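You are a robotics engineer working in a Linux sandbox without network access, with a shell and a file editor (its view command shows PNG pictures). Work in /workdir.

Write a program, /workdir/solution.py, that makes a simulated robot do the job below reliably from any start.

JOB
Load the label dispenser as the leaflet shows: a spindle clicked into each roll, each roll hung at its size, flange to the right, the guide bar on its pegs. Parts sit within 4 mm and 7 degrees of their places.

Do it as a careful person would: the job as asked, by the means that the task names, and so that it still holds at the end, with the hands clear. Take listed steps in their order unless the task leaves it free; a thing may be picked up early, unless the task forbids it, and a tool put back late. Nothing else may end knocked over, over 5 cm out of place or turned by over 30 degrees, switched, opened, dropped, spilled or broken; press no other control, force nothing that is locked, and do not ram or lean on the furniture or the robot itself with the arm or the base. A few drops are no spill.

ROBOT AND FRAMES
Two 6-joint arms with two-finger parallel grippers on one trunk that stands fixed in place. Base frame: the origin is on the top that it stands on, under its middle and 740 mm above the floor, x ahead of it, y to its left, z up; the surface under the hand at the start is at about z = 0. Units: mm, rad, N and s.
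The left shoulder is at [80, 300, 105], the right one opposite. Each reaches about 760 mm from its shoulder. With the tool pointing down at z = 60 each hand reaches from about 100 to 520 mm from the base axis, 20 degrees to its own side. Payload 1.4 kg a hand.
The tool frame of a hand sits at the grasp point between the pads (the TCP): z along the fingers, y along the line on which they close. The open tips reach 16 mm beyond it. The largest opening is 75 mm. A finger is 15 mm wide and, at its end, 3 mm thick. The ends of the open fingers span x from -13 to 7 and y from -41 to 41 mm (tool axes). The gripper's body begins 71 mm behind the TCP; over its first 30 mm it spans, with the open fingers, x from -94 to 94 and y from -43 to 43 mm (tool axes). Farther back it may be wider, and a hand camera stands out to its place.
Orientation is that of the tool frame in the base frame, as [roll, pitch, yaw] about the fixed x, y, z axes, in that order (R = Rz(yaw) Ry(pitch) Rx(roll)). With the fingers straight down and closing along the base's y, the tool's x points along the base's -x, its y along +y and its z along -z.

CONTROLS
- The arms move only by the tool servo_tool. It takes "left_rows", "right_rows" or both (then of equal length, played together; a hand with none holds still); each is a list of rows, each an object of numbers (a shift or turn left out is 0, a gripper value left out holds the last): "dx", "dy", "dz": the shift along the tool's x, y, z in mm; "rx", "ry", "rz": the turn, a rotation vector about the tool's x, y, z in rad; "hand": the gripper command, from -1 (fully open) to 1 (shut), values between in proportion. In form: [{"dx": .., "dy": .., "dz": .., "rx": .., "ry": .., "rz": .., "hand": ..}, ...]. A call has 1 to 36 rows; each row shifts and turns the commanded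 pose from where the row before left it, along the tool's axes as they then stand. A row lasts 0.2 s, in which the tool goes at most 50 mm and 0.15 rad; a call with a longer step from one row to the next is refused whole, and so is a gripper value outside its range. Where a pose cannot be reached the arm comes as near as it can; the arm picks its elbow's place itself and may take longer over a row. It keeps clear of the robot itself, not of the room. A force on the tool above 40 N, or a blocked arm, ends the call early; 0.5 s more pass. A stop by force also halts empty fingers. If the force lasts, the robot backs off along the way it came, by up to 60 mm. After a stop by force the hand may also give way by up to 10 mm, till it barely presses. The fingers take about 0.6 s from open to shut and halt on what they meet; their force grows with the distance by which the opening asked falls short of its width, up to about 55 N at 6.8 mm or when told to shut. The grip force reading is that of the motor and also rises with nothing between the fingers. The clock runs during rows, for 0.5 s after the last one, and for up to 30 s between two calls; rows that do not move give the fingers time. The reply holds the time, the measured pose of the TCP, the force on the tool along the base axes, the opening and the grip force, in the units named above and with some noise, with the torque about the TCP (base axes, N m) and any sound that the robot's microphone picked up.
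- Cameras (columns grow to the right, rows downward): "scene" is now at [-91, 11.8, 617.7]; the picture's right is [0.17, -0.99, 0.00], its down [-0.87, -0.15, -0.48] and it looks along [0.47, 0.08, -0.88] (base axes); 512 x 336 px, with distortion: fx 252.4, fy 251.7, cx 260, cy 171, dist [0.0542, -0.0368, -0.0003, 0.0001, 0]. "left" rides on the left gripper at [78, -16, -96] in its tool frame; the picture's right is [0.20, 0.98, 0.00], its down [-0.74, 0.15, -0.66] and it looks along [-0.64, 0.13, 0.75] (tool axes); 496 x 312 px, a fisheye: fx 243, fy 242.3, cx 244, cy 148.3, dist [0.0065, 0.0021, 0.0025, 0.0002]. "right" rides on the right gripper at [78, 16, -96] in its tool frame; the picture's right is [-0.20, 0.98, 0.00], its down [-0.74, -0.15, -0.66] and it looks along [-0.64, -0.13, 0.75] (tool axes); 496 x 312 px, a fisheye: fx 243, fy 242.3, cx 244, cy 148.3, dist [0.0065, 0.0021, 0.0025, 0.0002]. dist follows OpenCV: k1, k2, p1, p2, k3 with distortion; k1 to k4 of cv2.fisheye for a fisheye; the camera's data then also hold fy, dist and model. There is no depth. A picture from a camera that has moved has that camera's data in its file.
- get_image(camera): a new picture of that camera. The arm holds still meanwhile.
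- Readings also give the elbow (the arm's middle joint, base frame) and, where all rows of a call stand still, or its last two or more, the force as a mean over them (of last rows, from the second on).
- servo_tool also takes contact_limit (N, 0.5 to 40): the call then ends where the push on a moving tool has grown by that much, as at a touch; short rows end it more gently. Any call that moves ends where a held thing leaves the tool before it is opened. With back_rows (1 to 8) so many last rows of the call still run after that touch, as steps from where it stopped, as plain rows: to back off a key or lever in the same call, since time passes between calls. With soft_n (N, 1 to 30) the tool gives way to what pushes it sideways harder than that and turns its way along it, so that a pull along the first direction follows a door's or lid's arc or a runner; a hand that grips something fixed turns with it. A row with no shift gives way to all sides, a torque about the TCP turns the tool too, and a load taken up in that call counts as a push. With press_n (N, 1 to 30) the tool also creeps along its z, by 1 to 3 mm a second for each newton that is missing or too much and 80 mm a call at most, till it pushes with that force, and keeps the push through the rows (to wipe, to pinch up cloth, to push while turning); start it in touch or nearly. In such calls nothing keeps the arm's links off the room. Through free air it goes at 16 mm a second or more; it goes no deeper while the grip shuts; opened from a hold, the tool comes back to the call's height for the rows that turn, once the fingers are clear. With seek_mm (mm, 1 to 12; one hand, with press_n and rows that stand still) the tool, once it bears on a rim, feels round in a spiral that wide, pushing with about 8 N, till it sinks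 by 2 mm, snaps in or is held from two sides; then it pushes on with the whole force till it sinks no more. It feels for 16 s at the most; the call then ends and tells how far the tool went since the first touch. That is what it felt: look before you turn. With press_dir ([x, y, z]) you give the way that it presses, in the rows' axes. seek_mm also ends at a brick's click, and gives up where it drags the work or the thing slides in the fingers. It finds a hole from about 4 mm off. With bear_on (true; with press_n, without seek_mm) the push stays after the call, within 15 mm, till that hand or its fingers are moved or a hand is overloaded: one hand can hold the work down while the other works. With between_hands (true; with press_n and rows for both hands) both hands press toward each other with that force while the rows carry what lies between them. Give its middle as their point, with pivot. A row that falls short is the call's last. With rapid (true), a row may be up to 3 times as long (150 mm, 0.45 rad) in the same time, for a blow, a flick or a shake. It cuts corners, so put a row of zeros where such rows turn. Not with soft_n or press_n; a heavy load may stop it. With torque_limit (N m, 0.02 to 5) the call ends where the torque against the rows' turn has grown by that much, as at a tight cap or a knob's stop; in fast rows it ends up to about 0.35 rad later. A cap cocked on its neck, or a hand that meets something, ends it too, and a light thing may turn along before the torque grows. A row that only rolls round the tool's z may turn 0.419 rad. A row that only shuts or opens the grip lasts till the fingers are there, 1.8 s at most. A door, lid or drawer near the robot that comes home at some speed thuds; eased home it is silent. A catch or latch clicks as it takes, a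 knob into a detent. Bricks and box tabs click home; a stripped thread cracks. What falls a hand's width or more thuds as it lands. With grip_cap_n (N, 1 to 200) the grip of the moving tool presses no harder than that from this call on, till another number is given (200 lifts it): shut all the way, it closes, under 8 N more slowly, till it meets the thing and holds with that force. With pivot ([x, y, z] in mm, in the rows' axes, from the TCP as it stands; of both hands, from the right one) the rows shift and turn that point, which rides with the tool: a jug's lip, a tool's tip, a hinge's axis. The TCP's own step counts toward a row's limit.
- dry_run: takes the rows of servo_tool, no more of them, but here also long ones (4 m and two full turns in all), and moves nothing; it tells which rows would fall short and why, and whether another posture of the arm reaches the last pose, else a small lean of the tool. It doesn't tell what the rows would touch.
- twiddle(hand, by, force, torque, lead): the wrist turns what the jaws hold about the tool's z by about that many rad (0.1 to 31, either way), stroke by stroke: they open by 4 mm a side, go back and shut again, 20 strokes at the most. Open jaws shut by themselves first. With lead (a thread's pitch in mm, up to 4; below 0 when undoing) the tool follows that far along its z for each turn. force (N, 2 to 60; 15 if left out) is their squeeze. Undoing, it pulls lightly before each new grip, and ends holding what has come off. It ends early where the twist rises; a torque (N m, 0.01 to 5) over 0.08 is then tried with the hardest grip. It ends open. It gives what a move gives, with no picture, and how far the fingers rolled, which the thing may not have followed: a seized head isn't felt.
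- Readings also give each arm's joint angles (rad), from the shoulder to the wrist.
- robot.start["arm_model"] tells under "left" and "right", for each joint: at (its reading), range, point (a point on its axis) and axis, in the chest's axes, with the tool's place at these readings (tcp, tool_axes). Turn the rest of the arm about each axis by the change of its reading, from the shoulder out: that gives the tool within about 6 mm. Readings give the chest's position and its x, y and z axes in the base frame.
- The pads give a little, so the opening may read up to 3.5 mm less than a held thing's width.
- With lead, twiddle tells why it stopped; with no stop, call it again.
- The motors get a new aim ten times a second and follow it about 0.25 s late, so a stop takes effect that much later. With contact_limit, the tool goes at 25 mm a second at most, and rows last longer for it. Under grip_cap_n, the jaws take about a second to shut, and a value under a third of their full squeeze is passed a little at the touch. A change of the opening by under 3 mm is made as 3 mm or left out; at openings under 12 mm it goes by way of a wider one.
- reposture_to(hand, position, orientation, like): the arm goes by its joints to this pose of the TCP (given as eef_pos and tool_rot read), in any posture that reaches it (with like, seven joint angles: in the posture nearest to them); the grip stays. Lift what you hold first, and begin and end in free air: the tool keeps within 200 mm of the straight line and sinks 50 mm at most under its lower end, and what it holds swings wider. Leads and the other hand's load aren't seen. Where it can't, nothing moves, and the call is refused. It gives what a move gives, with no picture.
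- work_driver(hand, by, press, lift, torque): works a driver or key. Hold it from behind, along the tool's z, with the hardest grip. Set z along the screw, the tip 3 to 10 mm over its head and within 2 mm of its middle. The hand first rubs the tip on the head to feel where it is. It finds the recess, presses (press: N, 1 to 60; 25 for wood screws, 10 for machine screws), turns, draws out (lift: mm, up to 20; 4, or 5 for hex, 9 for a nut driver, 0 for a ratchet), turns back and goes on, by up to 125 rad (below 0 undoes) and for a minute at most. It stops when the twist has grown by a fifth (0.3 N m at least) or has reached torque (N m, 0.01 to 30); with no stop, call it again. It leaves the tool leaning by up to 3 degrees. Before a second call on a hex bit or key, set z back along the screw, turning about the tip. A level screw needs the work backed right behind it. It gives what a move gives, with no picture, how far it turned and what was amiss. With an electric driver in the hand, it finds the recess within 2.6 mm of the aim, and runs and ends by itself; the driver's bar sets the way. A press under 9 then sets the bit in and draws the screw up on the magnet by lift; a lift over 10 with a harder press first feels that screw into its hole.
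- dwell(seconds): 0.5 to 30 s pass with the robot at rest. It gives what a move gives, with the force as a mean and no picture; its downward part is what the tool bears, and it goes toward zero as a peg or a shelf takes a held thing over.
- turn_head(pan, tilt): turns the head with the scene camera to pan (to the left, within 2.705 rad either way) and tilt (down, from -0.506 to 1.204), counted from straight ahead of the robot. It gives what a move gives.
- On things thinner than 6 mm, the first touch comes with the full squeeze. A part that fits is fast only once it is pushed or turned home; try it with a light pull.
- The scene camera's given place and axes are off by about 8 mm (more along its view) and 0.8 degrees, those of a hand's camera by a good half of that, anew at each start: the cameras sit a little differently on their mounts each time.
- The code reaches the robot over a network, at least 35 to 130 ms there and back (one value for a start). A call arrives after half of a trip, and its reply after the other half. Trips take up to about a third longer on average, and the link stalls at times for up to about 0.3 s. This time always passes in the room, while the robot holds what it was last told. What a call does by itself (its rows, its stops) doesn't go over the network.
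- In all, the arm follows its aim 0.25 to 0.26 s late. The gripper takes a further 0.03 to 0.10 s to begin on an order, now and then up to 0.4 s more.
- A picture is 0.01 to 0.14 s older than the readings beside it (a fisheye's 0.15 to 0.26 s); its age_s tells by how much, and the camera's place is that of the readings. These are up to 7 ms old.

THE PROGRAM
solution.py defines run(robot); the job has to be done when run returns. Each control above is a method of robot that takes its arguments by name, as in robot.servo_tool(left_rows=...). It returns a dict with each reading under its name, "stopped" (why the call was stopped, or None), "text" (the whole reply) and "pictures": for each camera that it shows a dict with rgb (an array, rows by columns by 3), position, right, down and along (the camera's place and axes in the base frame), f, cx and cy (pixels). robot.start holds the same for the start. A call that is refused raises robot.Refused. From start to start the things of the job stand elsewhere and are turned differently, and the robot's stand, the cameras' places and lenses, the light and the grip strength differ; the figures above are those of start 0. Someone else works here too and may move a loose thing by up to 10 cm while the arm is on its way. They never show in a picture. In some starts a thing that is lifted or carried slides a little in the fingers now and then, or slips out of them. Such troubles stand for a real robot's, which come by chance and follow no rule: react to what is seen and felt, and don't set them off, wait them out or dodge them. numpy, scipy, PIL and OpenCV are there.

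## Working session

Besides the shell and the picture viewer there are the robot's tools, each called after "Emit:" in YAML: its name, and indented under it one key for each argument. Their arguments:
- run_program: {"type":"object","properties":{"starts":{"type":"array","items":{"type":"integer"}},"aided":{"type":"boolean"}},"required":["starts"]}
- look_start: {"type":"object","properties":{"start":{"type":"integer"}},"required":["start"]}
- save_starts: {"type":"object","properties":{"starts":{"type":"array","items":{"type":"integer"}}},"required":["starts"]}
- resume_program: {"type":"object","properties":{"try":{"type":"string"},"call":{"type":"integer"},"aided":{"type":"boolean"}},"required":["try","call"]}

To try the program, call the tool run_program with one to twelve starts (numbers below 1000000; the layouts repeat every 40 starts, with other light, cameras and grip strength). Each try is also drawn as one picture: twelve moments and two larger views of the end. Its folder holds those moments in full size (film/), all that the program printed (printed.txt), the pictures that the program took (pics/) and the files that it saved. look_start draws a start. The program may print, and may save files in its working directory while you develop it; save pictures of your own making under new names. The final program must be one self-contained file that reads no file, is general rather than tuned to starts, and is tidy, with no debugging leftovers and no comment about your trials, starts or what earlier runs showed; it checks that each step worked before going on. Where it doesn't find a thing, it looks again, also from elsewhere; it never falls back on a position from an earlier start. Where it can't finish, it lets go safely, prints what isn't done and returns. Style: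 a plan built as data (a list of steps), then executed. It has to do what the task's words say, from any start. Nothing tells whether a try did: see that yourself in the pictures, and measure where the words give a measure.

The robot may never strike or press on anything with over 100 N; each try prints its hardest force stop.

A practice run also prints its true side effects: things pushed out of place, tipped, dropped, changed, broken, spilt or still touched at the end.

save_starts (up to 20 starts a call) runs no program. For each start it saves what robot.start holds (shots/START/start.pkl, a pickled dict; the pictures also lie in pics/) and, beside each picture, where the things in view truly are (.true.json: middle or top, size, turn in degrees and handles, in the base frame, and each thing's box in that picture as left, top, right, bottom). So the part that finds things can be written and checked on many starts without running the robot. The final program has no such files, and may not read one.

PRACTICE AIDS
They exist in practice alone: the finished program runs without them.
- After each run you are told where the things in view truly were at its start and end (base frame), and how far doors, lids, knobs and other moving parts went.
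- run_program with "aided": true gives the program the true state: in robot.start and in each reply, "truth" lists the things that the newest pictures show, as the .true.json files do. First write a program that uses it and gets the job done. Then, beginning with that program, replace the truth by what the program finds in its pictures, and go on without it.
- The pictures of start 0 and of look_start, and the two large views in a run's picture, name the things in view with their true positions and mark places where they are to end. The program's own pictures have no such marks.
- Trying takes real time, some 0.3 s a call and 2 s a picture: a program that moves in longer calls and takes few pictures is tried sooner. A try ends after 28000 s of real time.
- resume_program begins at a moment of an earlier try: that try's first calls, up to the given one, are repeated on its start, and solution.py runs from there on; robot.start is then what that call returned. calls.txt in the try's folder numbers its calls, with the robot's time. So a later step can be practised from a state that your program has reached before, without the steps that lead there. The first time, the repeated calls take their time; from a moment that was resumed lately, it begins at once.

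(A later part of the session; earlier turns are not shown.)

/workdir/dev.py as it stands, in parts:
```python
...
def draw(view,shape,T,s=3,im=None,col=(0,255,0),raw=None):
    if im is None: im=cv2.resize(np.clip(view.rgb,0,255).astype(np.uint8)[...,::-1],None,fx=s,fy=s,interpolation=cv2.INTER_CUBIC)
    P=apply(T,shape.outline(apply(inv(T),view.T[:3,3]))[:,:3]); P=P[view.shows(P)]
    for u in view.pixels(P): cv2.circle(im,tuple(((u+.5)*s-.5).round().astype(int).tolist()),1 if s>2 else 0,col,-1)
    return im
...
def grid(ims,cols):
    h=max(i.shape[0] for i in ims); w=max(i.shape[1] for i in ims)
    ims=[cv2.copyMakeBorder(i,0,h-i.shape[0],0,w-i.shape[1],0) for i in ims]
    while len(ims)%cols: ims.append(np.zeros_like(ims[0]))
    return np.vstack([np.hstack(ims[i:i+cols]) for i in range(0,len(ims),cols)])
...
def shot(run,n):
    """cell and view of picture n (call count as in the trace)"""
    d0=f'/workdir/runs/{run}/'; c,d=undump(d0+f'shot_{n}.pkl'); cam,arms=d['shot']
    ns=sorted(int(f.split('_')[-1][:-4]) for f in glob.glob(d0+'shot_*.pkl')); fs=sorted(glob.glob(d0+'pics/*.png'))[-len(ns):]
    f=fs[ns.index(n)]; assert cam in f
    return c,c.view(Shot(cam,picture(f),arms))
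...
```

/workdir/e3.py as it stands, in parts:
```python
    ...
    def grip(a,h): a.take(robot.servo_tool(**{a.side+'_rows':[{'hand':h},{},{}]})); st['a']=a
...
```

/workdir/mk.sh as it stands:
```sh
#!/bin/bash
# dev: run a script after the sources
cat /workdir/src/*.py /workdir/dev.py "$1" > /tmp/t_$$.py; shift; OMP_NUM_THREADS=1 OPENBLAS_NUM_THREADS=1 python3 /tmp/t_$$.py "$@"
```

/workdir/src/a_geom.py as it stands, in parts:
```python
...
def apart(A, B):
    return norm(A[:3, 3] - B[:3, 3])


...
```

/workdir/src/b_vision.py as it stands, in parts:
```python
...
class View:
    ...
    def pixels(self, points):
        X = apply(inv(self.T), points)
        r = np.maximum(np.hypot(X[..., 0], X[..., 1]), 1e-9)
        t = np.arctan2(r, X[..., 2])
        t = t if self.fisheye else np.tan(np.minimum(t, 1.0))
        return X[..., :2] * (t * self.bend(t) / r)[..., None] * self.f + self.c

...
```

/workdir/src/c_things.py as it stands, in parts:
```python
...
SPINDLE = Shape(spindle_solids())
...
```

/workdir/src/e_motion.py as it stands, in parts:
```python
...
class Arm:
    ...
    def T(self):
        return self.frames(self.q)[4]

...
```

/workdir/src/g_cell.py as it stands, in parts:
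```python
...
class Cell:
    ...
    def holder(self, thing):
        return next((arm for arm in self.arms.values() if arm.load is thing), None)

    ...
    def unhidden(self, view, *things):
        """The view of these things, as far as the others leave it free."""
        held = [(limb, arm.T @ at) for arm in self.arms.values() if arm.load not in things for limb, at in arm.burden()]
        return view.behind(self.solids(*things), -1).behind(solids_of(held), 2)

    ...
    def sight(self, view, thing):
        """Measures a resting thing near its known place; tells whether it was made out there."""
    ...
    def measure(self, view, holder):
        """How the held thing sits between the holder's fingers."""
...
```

Emit:
run_program:
  starts: [0,3]

```text
start 0: the program ran to its end; ended at 468 s after 253 calls; force stops 0; side effects: none; picture: runs/014_start0/film.png
truly, at the start (base frame, mm): dispenser base middle [290.0, 24.0, 32.0], turned -86.0 degrees; label roll middle [257.0, 266.0, 28.0], turned -78.0 degrees; label roll middle [432.0, 170.0, 10.0], turned 10.0 degrees; label roll middle [179.0, 250.0, 28.0], turned 22.0 degrees; guide bar middle [156.0, 67.0, 6.0], turned 112.0 degrees; roll spindle middle [299.0, -214.0, 15.0], turned 105.0 degrees; roll spindle middle [429.0, -271.0, 15.0], turned -68.0 degrees; roll spindle middle [427.0, -34.0, 15.0], turned -33.0 degrees; cone holder middle [400.0, -322.0, 21.0], turned -90.0 degrees; cone holder middle [315.0, -322.0, 21.0], turned -90.0 degrees; cone dish middle [399.0, -405.0, 6.0], turned -90.0 degrees; loading block middle [257.0, 266.0, 9.0], turned -78.0 degrees; cone dish middle [307.0, -405.0, 6.0], turned -90.0 degrees; cone holder middle [230.0, -322.0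, 21.0], turned -90.0 degrees; spindle block middle [310.0, -150.0, 9.0], turned -90.0 degrees; cone dish middle [215.0, -405.0, 6.0], turned -90.0 degrees
truly, at the end (base frame, mm): dispenser base middle [290.0, 24.0, 32.0], turned -86.0 degrees; label roll middle [297.0, 97.0, 52.0], turned 4.0 degrees; label roll middle [432.0, 170.0, 10.0], turned 10.0 degrees; label roll middle [179.0, 250.0, 28.0], turned 22.0 degrees; guide bar middle [156.0, 67.0, 6.0], turned 112.0 degrees; roll spindle middle [297.0, 95.0, 52.0], turned -176.0 degrees; roll spindle middle [429.0, -271.0, 15.0], turned -68.0 degrees; roll spindle middle [221.0, -251.0, 15.0], turned 176.0 degrees
stand a spindle in roll M: the spindle stops 14 mm above its place
stand a spindle in roll M: the spindle is not where it was
lay roll L on the loading block: the right camera cannot be brought over the place
Not done: hang roll M at its size; lay roll L on the loading block; stand a spindle in roll L; click the spindle into roll L; hang roll L at its size; stand a spindle in roll XL; click the spindle into roll XL; hang roll XL at its size; put the guide bar on its pegs; check the work, with the hands clear

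start 3: the program ran to its end; ended at 526 s after 272 calls; force stops 0; side effects: none; picture: runs/014_start3/film.png
truly, at the start (base frame, mm): dispenser base middle [332.0, -29.0, 32.0], turned -94.0 degrees; label roll middle [204.0, 304.0, 10.0], turned 104.0 degrees; label roll middle [286.0, 243.0, 25.0], turned 80.0 degrees; label roll middle [128.0, 196.0, 28.0], turned -114.0 degrees; guide bar middle [172.0, -63.0, 6.0], turned 106.0 degrees; roll spindle middle [183.0, -247.0, 28.0], turned 90.0 degrees; roll spindle middle [263.0, -247.0, 28.0], turned 90.0 degrees; roll spindle middle [343.0, -247.0, 28.0], turned 90.0 degrees; cone holder middle [350.0, -372.0, 21.0], turned -90.0 degrees; spindle block middle [263.0, -247.0, 9.0], turned -90.0 degrees; cone holder middle [265.0, -372.0, 21.0], turned -90.0 degrees; cone dish middle [349.0, -455.0, 6.0], turned -90.0 degrees; loading block middle [235.0, 199.0, 9.0], turned -85.0 degrees; cone dish middle [257.0, -455.0, 6.0], turned -90.0 degrees; cone holder middle [180.0, -372.0, 21.0], turned -90.0 degrees; thread stand leaflet middle [534.0, -550.0, 133.0], turned -90.0 degrees
truly, at the end (base frame, mm): dispenser base middle [309.0, -82.0, 32.0], turned -95.0 degrees; label roll middle [327.0, -11.0, 52.0], turned 175.0 degrees; label roll middle [286.0, 244.0, 25.0], turned 81.0 degrees; label roll middle [128.0, 196.0, 28.0], turned -114.0 degrees; guide bar middle [172.0, -63.0, 6.0], turned 106.0 degrees; roll spindle middle [183.0, -247.0, 28.0], turned 90.0 degrees; roll spindle middle [327.0, -13.0, 52.0], turned -5.0 degrees; roll spindle middle [343.0, -247.0, 28.0], turned 90.0 degrees
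hang roll M at its size: the white roll stops 28 mm above its place
lay roll L on the loading block: the right camera cannot be brought over the place
lay roll L on the loading block: the right camera cannot be brought over the place
Not done: lay roll L on the loading block; stand a spindle in roll L; click the spindle into roll L; hang roll L at its size; lay roll XL on the loading block; stand a spindle in roll XL; click the spindle into roll XL; hang roll XL at its size; put the guide bar on its pegs; check the work, with the hands clear
```

```bash
cd /workdir; for s in 0 3; do tail -n +20 runs/014_start$s/trace.txt | grep -v 'sight \(guide\|blue\|spindle block\)' | cut -c1-140; echo; done
```

```text
 [ 0.49 -0.16  0.36  2.16  0.45  1.31 -0.23 -0.19  0.02  0.23  0.48  0.1  -0.58  0.44  2.56 -0.43 -0.65]]
[150s c58 p58] [1.11 3.13 2.06 3.55 1.98 3.78 1.96 3.94 0.99 4.55 2.23 3.38 2.28 1.59 2.61 2.84 0.83]
[158s c60 p60]   sight dispenser 0.79 [302.14  25.46  -0.05] 0
[158s c60 p60]   sight white roll 0.87 [255.41 266.69  27.93] 0
[158s c60 p60]   sight black roll 0.78 [ 667.19 -246.39   31.71] 39
[158s c60 p60]   sight spindle 0.79 [425.65 -31.04  14.56] 67
[158s c60 p60]   sight spindle 0.68 [ 299.79 -213.45   14.56] 67
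[158s c60 p60]   sight spindle 0.69 [ 431.2  -267.87   14.57] 67
[158s c60 p60] == lay roll M on the loading block
[172s c63 p63]   sight loading block 0.85 [256.79 266.9    0.07] 0
[172s c63 p63]   sight white roll 0.84 [257.09 267.18  28.19] 0
[172s c63 p63] == stand a spindle in roll M
[183s c67 p67]   sight spindle 0.82 [426.43 -32.16  14.46] 67
[183s c67 p67] == stand a spindle in roll M
[183s c67 p67] spindle take R w12z23t-60 tilt8 c1.3
[193s c71 p71]   sight dispenser 0.79 [300.71  24.71  -0.06] 0
[193s c71 p71]   sight spindle 0.71 [425.7  -33.42  14.12] 67
[201s c76 p71]   shut right 10.4
[206s c80 p80]   in hand 0.61 [ 1.07  0.27  1.07 -0.17  0.63  0.3 ]
[206s c80 p80] == stand a spindle in roll M
[206s c80 p80] spindle put R w12z24t-61 tilt61 c2.1
[212s c83 p83]   in hand 0.73 [ 0.15 -0.27 -0.26  0.1  -0.21 -0.18]
[212s c83 p83]   sight white roll 0.87 [255.86 271.17  28.36] 0
[221s c90 p83]    lower [ 0.46  0.68 31.09] [0.7 0.4 2. ]
[222s c91 p83]    lower [-0.56  0.13 23.56] [0.3 0.5 1.2]
[223s c92 p83]    lower [ 1.4   0.   15.25] [0.  0.7 2. ]
[224s c93 p83]    lower [ 0.06  2.51 14.61] [0.8 0.3 3. ]
[225s c94 p83]    lower [ 1.85  2.04 13.72] [-1.4 -1.8  2.4]
[228s c95 p83] TROUBLE the spindle stops 14 mm above its place
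[236s c99 p99]   sight dispenser 0.79 [302.15  25.5   -0.02] 0
[236s c99 p99]   sight loading block 0.75 [254.89 266.06   0.1 ] 0
[236s c99 p99]   sight white roll 0.87 [254.38 265.78  27.92] 0
[236s c99 p99]   sight spindle 0.69 [ 300.44 -213.73   14.58] 67
[236s c99 p99]   sight spindle 0.73 [ 430.89 -267.76   14.57] 67
[236s c99 p99] == lay roll M on the loading block
[245s c102 p99]    lower [-1.09 -0.98 14.66] [ 0.8 -0.2  1.6]
[246s c103 p99]    lower [0.38 0.25 5.61] [-0.7 -1.   1.7]
[248s c104 p99]    lower [ 0.93  0.79 -1.09] [0.4 0.6 1.5]
[251s c106 p99] white roll take L w56z3t0 tilt0 c1.5
[261s c111 p111]   sight white roll 0.87 [254.92 266.31  27.99] 0
[268s c116 p111]   shut left 54.8
[273s c120 p120]   in hand 0.79 [ 0.21 -0.13 -1.   -1.18  0.18 -0.  ]
[273s c120 p120] == lay roll M on the loading block
[273s c120 p120] white roll put L w56z2t-0 tilt1 c1.1
[277s c123 p123]   in hand 0.8 [-0.09  0.01  0.01 -0.12 -0.45  0.01]
[277s c123 p123]   sight loading block 0.9 [256.23 267.23   0.37] 0
[287s c131 p123]    lower [0.19 0.34 1.11] [0.5 0.5 2.6]
[288s c132 p123]    lower [ 0.09 -0.16  0.92] [-1.7  0.4  5.2]
[289s c133 p123]    lower [0.09 0.13 0.83] [-1.3 -0.4  5.9]
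[294s c137 p137]   sight white roll 0.85 [257.09 267.94  28.08] 1
[294s c137 p137] == stand a spindle in roll M
[302s c141 p141]   sight spindle 0.8 [ 221.73 -252.22   13.97] 67
[302s c141 p141]   sight spindle 0.81 [ 300.09 -215.23   14.24] 66
[302s c141 p141] == stand a spindle in roll M
[302s c141 p141] spindle take R w12z23t-60 tilt7 c0.8
[309s c145 p145]   sight spindle 0.8 [ 298.94 -214.58   14.24] 66
[315s c150 p145]   shut right 10.4
[320s c154 p154]   in hand 0.81 [-0.18 -0.13  1.35  0.06  0.34 -0.1 ]
[320s c154 p154] == stand a spindle in roll M
[320s c154 p154] spindle put R w12z23t-60 tilt60 c2.1
[327s c157 p157]   in hand 0.73 [-0.27  0.01  0.23 -0.04 -0.38  0.07]
[327s c157 p157]   sight white roll 0.88 [256.68 268.94  29.45] 1
[330s c159 p157]    lower [ 1.23  0.16 29.92] [0.8 0.9 1. ]
[332s c160 p157]    lower [-1.65 -0.02 20.33] [0.9 0.5 1.5]
[333s c161 p157]    lower [ 1.02 -0.33 13.05] [0.2 3.  1.8]
[334s c162 p157]    lower [0.71 0.   4.85] [-0.2 -1.1  1. ]
[336s c163 p157]    lower [0.45 0.14 0.47] [0.4 0.9 1.6]
[340s c167 p167]   sight spindle 0.23 [260.03 274.77  32.22] 1
[340s c167 p167] TROUBLE the spindle is not where it was
[350s c172 p172]   sight dispenser 0.79 [302.13  25.44  -0.01] 0
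[350s c172 p172]   sight loading block 0.76 [255.05 266.27   0.04] 0
[350s c172 p172]   sight white roll 0.58 [255.93 266.56  28.02] 0
[350s c172 p172]   sight spindle 0.58 [ 222.26 -252.5    14.54] 67
[350s c172 p172]   sight spindle 0.72 [257.42 267.73  27.97] 0
[350s c172 p172]   sight spindle 0.71 [ 426.91 -266.95   14.63] 67
[350s c172 p172] == click the spindle into roll M
[357s c176 p176]   sight spindle 0.84 [257.09 266.94  28.34] 1
[362s c180 p176]   shut left 10.4
[365s c181 p176]     TEXT None ['heard: snap']
[365s c181 p176]   press 18 [-1.63 -1.57 24.83] [ 2.6 -0.3 19. ]
[368s c183 p176] == hang roll M at its size
[368s c183 p176] white roll take L w12z23t15 tilt15 c1.1
[377s c187 p187]   sight white roll 0.78 [257.88 267.63  28.14] 0
[398s c207 p187]   shut left 10.4
[403s c211 p211]   in hand 0.8 [ 2.58 -0.39  1.16  0.74 -0.63  0.2 ]
[403s c211 p211] == hang roll M at its size
[403s c211 p211] white roll pass>R w56z1t75 c3.3
[417s c216 p216]   in hand 0.83 [-0.44 -0.03  2.97  0.09  1.07  0.04]
[418s c218 p218]   pass 0.78 [ 0.69  3.52 -1.03  0.39  0.97 -0.11] [ 2.99  2.17 -2.77  0.49  1.69 -0.96]
[426s c224 p218]   shut right 54.8
[430s c228 p228]   in hand 0.74 [ 0.2  -0.1  -1.57 -0.01  0.56 -0.05]
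[433s c229 p228] == hang roll M at its size
[433s c229 p228] white roll put R w56z-0t74 tilt15 c0.9
[440s c232 p232]   in hand 0.78 [ 0.04  0.02 -0.1  -0.04  0.06 -0.15]
[440s c232 p232]   sight dispenser 0.81 [300.22  26.03   0.04] 0
[450s c241 p232]    lower [-0.39 -0.7  30.11] [-0.8 -1.   0.2]
[452s c242 p232]    lower [ 0.21 -0.01 20.7 ] [2.1 3.2 1. ]
[454s c243 p232]    lower [ 0.08 -0.2  11.84] [2.7 5.7 1.1]
[455s c244 p232]    lower [-0.21 -0.01  2.24] [1.8 2.1 1.3]
[456s c245 p232]    lower [-0.1   0.38  0.41] [1.5 2.2 4. ]
[461s c249 p249]   sight white roll 0.6 [296.66  95.85  52.89] 90
[461s c249 p249] == lay roll L on the loading block
[461s c249 p249] TROUBLE the right camera cannot be brought over the place
[468s c253 p253]   sight dispenser 0.78 [301.91  25.55   0.26] 0
[468s c253 p253]   sight loading block 0.81 [255.1  266.6    0.03] 0
[468s c253 p253]   sight white roll 0.64 [312.9   91.11  25.18] 138
[468s c253 p253]   sight spindle 0.59 [ 222.3  -252.41   14.55] 67
[468s c253 p253]   sight spindle 0.72 [ 431.07 -267.71   14.57] 67

[179s c65 p65] right 0.68 0.91 [ 0.05 -0.96  1.07  0.51  0.07 -0.15]
[191s c69 p69] right 0.73 0.7 [ 0.07  0.52 -1.23 -0.46 -0.11 -0.14]
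[198s c72 p72] right 0.68 0.99 [ 0.89 -1.45  0.36  0.2   0.12 -0.43]
[205s c75 p75] right 0.72 0.75 [-1.29 -0.22 -0.24 -0.11 -0.15  0.08]
[212s c78 p78] scene 0.67 1.0 [ 0.35 -0.14 -0.06 -0.21 -0.66 -0.06]
[212s c78 p78] [[-0.1   0.54  0.97  1.87 -0.33  1.54 -2.86  3.12 -0.49  0.09 -0.06 -0.14  0.21  1.6   0.65  0.54 -0.82]
 [-0.09  0.06  0.31  1.8   0.17  0.5  -5.25 -1.34 -6.11 -0.17 -0.1   0.02 -1.14 -0.88  0.64 -0.62 -0.52]]
[212s c78 p78] [1.28 1.07 2.43 3.72 5.97 1.77 2.58 3.37 1.98 0.98 2.9  1.79 2.36 1.95 3.08 3.66 1.5  0.99]
[220s c80 p80]   sight dispenser 0.77 [321.49 -82.7    0.11] 0
[220s c80 p80]   sight white roll 0.84 [205.12 305.45  10.14] 0
[220s c80 p80]   sight black roll 0.7 [ 621.46 -292.13   28.98] 42
[220s c80 p80]   sight spindle 0.61 [ 342.09 -246.42   27.99] 0
[220s c80 p80]   sight spindle 0.56 [ 262.76 -246.9    27.98] 0
[220s c80 p80]   sight spindle 0.46 [ 183.17 -247.34   27.96] 0
[220s c80 p80] == lay roll M on the loading block
[233s c83 p83]   sight loading block 0.85 [233.81 201.04   0.27] 0
[233s c83 p83]   sight white roll 0.85 [202.49 305.84  11.14] 0
[233s c83 p83] == lay roll M on the loading block
[233s c83 p83] white roll take L w56z3t0 tilt0 c1.4
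[238s c87 p87]   sight white roll 0.87 [203.6  307.41  11.64] 0
[244s c91 p87]   shut left 54.5
[250s c95 p95]   in hand 0.81 [ 0.91  0.29 -0.09 -0.74 -1.04 -0.  ]
[250s c95 p95] == lay roll M on the loading block
[250s c95 p95] white roll put L w56z1t1 tilt1 c1.4
[254s c98 p98]   in hand 0.8 [-0.13  0.04  0.17  0.01  0.43 -0.01]
[254s c98 p98]   sight loading block 0.93 [233.74 200.34   0.54] 0
[260s c102 p98]    lower [-0.45 -0.08  1.66] [-0.3 -0.5  2.3]
[261s c103 p98]    lower [-0.15 -0.09  1.18] [ 2.3 -0.6  5.4]
[262s c104 p98]    lower [-0.36  0.33  0.88] [-1.9 -1.4  6.6]
[263s c105 p98]    lower [-0.45 -0.07  0.96] [ 0.5 -0.8  7.3]
[264s c106 p98]    lower [-0.46  0.    0.78] [-0.3 -1.7  9.2]
[269s c110 p110]   sight white roll 0.86 [234.   200.51  28.46] 0
[269s c110 p110] == stand a spindle in roll M
[278s c114 p114]   sight spindle 0.78 [ 341.89 -247.4    27.76] 0
[278s c114 p114]   sight spindle 0.84 [ 262.54 -247.31   27.66] 0
[278s c114 p114]   sight spindle 0.45 [ 176.49 -233.53   25.32] 4
[278s c114 p114] == stand a spindle in roll M
[278s c114 p114] spindle take L w12z23t-30 tilt30 c1.3
[290s c119 p119]   sight spindle 0.68 [ 183.42 -249.18   27.56] 0
[290s c119 p119] == stand a spindle in roll M
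[290s c119 p119] spindle take R w12z23t-30 tilt30 c1.1
[302s c124 p124]   sight spindle 0.72 [ 263.86 -246.9    27.4 ] 0
[310s c131 p124]   shut right 10.6
[315s c135 p135]   in hand 0.76 [-1.05  0.39  0.26 -0.21 -1.57  0.12]
[315s c135 p135] == stand a spindle in roll M
[315s c135 p135] spindle put R w12z23t-28 tilt28 c1.0
[321s c138 p138]   in hand 0.78 [ 0.7  -0.02 -0.88  0.51  0.94 -0.29]
[321s c138 p138]   sight white roll 0.83 [233.72 200.41  29.14] 0
[326s c141 p138]    lower [-0.45  0.91 29.71] [2.2 6.3 1.8]
[327s c142 p138]    lower [ 1.57 -1.06 19.87] [1.1 6.6 1.1]
[328s c143 p138]    lower [-1.03  0.25 14.16] [ 4.  11.2  3.4]
[330s c144 p138]    lower [ 1.34 -0.58 12.4 ] [1.4 3.3 5. ]
[331s c145 p138]    lower [-1.15 -0.81 -0.14] [-0.9 -2.9  1.8]
[336s c149 p149]   sight spindle 0.82 [233.48 202.06  30.5 ] 1
[336s c149 p149] == click the spindle into roll M
[345s c153 p153]   sight spindle 0.81 [232.23 199.44  30.15] 0
[352s c158 p153]   shut left 10.6
[354s c159 p153]     TEXT None ['heard: snap']
[354s c159 p153]   press 18 [-0.74 -2.43 26.3 ] [ 1.  -0.4 19.5]
[358s c161 p153] == hang roll M at its size
[367s c165 p165]   sight dispenser 0.81 [321.23 -82.28  -0.14] 0
[367s c165 p165] == hang roll M at its size
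[367s c165 p165] white roll take L w12z22t0 tilt0 c0.7
[381s c170 p170]   sight white roll 0.84 [230.76 199.85  27.61] 1
[394s c182 p170]   shut left 10.6
[399s c186 p186]   in hand 0.79 [-0.36  0.34 -0.76  0.03  0.81 -0.  ]
[399s c186 p186] == hang roll M at its size
[399s c186 p186] white roll pass>R w56z3t90 c2.7
[410s c191 p191]   in hand 0.77 [-0.92  0.09  1.34  0.26 -1.4  -0.01]
[412s c193 p193]   pass 0.77 [-1.3   0.75 -1.36  0.27  0.98 -0.49] [-0.04  0.62 -1.92 -0.17 -0.26 -0.16]
[418s c197 p193]   shut right 54.7
[422s c201 p201]   in hand 0.66 [ 0.33  0.43  0.23 -0.    0.59 -0.34]
[426s c202 p201] == hang roll M at its size
[426s c202 p201] white roll put R w56z2t89 tilt0 c1.3
[432s c205 p205]   in hand 0.77 [-0.19  0.04 -0.05 -0.   -0.23 -0.04]
[432s c205 p205]   sight dispenser 0.75 [320.22 -82.81   0.04] 0
[444s c215 p205]    lower [-0.32 -0.28 33.63] [4.7 4.5 1.3]
[445s c216 p205]    lower [ 0.01  0.8  25.69] [1.2 1.2 1. ]
[447s c217 p205]    lower [ 0.18  1.87 17.94] [-0.2 -0.2  1.7]
[448s c218 p205]    lower [ 1.31 -0.8   5.41] [ 3.3  4.1 -0.1]
[450s c219 p205]    lower [-0.23  0.91  1.45] [2.6 4.  1.6]
[450s c220 p205]    lower [ 1.12 -0.18  1.1 ] [3.  4.3 2.4]
[452s c221 p205]    lower [0.05 0.2  1.2 ] [-3.7 -3.5  0. ]
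[457s c225 p225]   sight white roll 0.59 [329.66 -10.26  49.85] 93
[457s c225 p225] == hang roll M at its size
[457s c225 p225] white roll take R w56z3t90 tilt3 c1.4
[461s c228 p228]   sight white roll 0.53 [329.9  -10.68  51.22] 90
[467s c232 p228]   shut right 56.4
[472s c236 p236]   in hand 0.73 [ 1.93  0.42 -0.29 -0.01  0.15 -7.04]
[472s c236 p236] == hang roll M at its size
[472s c236 p236] white roll put R w56z1t90 tilt0 c1.5
[474s c238 p238]   in hand 0.73 [-0.03  0.09 -0.02 -0.01 -0.04 -0.46]
[474s c238 p238]   sight dispenser 0.76 [320.91 -84.12   0.2 ] 0
[478s c241 p238]    lower [-0.37  0.53 36.83] [3.  3.1 0.9]
[479s c242 p238]    lower [-1.01 -0.2  29.84] [4.3 4.6 2.4]
[481s c243 p238]    lower [ 0.25 -1.31 28.65] [2.8 4.  7.2]
[482s c244 p238]    lower [-0.73 -0.14 27.94] [-0.1  0.2  7.4]
[484s c245 p238] TROUBLE the white roll stops 28 mm above its place
[491s c249 p249]   sight dispenser 0.76 [321.66 -82.74   0.06] 0
[491s c249 p249]   sight loading block 0.82 [234.78 199.84   0.46] 0
[491s c249 p249]   sight black roll 0.75 [ 619.62 -294.27   30.65] 42
[491s c249 p249]   sight spindle 0.64 [ 341.98 -246.01   28.  ] 0
[491s c249 p249]   sight spindle 0.44 [ 183.26 -247.1    27.98] 0
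[491s c249 p249] == hang roll M at its size
[491s c249 p249] white roll put R w56z1t90 tilt0 c1.6
[498s c252 p252]   in hand 0.73 [ 0.06  0.02 -0.03  0.08  0.62  0.08]
[498s c252 p252]   sight dispenser 0.76 [320.22 -82.55   0.02] 0
[503s c256 p252]    lower [ 0.64  1.07 39.99] [2.8 3.6 0.9]
[505s c257 p252]    lower [-0.2   0.43 30.79] [-1.5 -2.1  0.4]
[506s c258 p252]    lower [-1.43  0.64 18.92] [-2.2 -3.3 -0.9]
[508s c259 p252]    lower [ 1.18  0.13 11.  ] [0.9 1.8 0.3]
[509s c260 p252]    lower [0.15 1.07 2.55] [1.9 1.7 1. ]
[510s c261 p252]    lower [ 1.52 -0.24  0.46] [-2.7 -2.   3.1]
[515s c265 p265]   sight white roll 0.57 [329.97 -11.2   51.01] 91
[515s c265 p265] == lay roll L on the loading block
[515s c265 p265] TROUBLE the right camera cannot be brought over the place
[522s c269 p269]   sight dispenser 0.75 [321.34 -82.48   0.39] 0
[522s c269 p269]   sight loading block 0.82 [234.78 199.79   0.44] 0
[522s c269 p269]   sight white roll 0.57 [328.33 -10.09  51.51] 90
[522s c269 p269]   sight black roll 0.75 [ 621.13 -292.89   29.21] 41
[522s c269 p269]   sight spindle 0.64 [ 342.14 -246.08   28.  ] 0
[522s c269 p269]   sight spindle 0.44 [ 183.22 -247.07   27.98] 0
[522s c269 p269] == lay roll L on the loading block
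[522s c269 p269] TROUBLE the right camera cannot be brought over the place
[526s c272 p272]   sight dispenser 0.75 [321.41 -82.45   0.34] 0
[526s c272 p272]   sight loading block 0.82 [234.8  199.79   0.45] 0
[526s c272 p272]   sight white roll 0.58 [328.28 -10.07  51.52] 90
[526s c272 p272]   sight black roll 0.65 [ 618.28 -294.08   25.84] 43
[526s c272 p272]   sight spindle 0.62 [ 342.17 -246.02   28.  ] 0
[526s c272 p272]   sight spindle 0.44 [ 183.18 -247.15   27.98] 0
```

```bash
cd /workdir; cat > t.py <<'E'
def show(run,n,names,s=2,box=None):
    c,v=shot(run,n); im=None
    for name,col in zip(names,((0,255,0),(0,0,255),(255,0,255))):
        t=c[name] if name!='s' else min((t for t in c.things if t.shape is SPINDLE and t.T is not None),key=lambda t:(not c.holder(t),apart(t.T,c['white roll'].T))); a=c.holder(t)
        if a: c.measure(v,a); T=a.T@a.grip.T
        else: c.sight(v,t); T=t.T
        im=draw(c.unhidden(v,t),t.shape,T,s,im,col)
    u=v.pixels(T[:3,3]).astype(int); u=np.clip(u,(100,80),v.size-(100,80))
    return im[(u[1]-80)*s:(u[1]+80)*s,(u[0]-100)*s:(u[0]+100)*s]
if __name__=='__main__':
  ims=[show('014_start0',83,['white roll','s'],3),show('014_start0',167,['white roll','s'],3),show('014_start3',225,['dispenser','white roll'],3),show('014_start0',249,['dispenser','white roll'],3),show('014_start0',253,['dispenser','white roll'],3)]
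  c,v=shot('014_start0',60); im=np.clip(v.rgb[...,::-1],0,255).astype(np.uint8).copy(); im[v.depth<5e3]=im[v.depth<5e3]//2+(0,0,90); ims.append(cv2.resize(im[:160,260:460],None,fx=3,fy=3))
  cv2.imwrite('v/a.png',grid(ims,3))
E
sed -n '1,9p' t.py >> dev.py; ./mk.sh t.py
```

```text
[0s c0 p0]   sight white roll 0.87 [255.86 271.17  28.36] 0
[0s c0 p0]   in hand 0.73 [ 0.15 -0.27 -0.26  0.1  -0.21 -0.18]
[0s c0 p0]   sight white roll 0.66 [255.71 269.19  29.7 ] 0
[0s c0 p0]   sight spindle 0.26 [260.06 274.78  32.23] 1
[0s c0 p0]   sight dispenser 0.78 [321.49 -84.05   0.36] 0
[0s c0 p0]   sight white roll 0.54 [330.69 -11.62  51.31] 90
[0s c0 p0]   sight dispenser 0.77 [302.11  24.72   0.88] 0
[0s c0 p0]   sight white roll 0.61 [296.67  95.94  52.83] 90
[0s c0 p0]   sight dispenser 0.78 [301.91  25.55   0.26] 0
[0s c0 p0]   sight white roll 0.56 [296.42  98.03  51.33] 90
```

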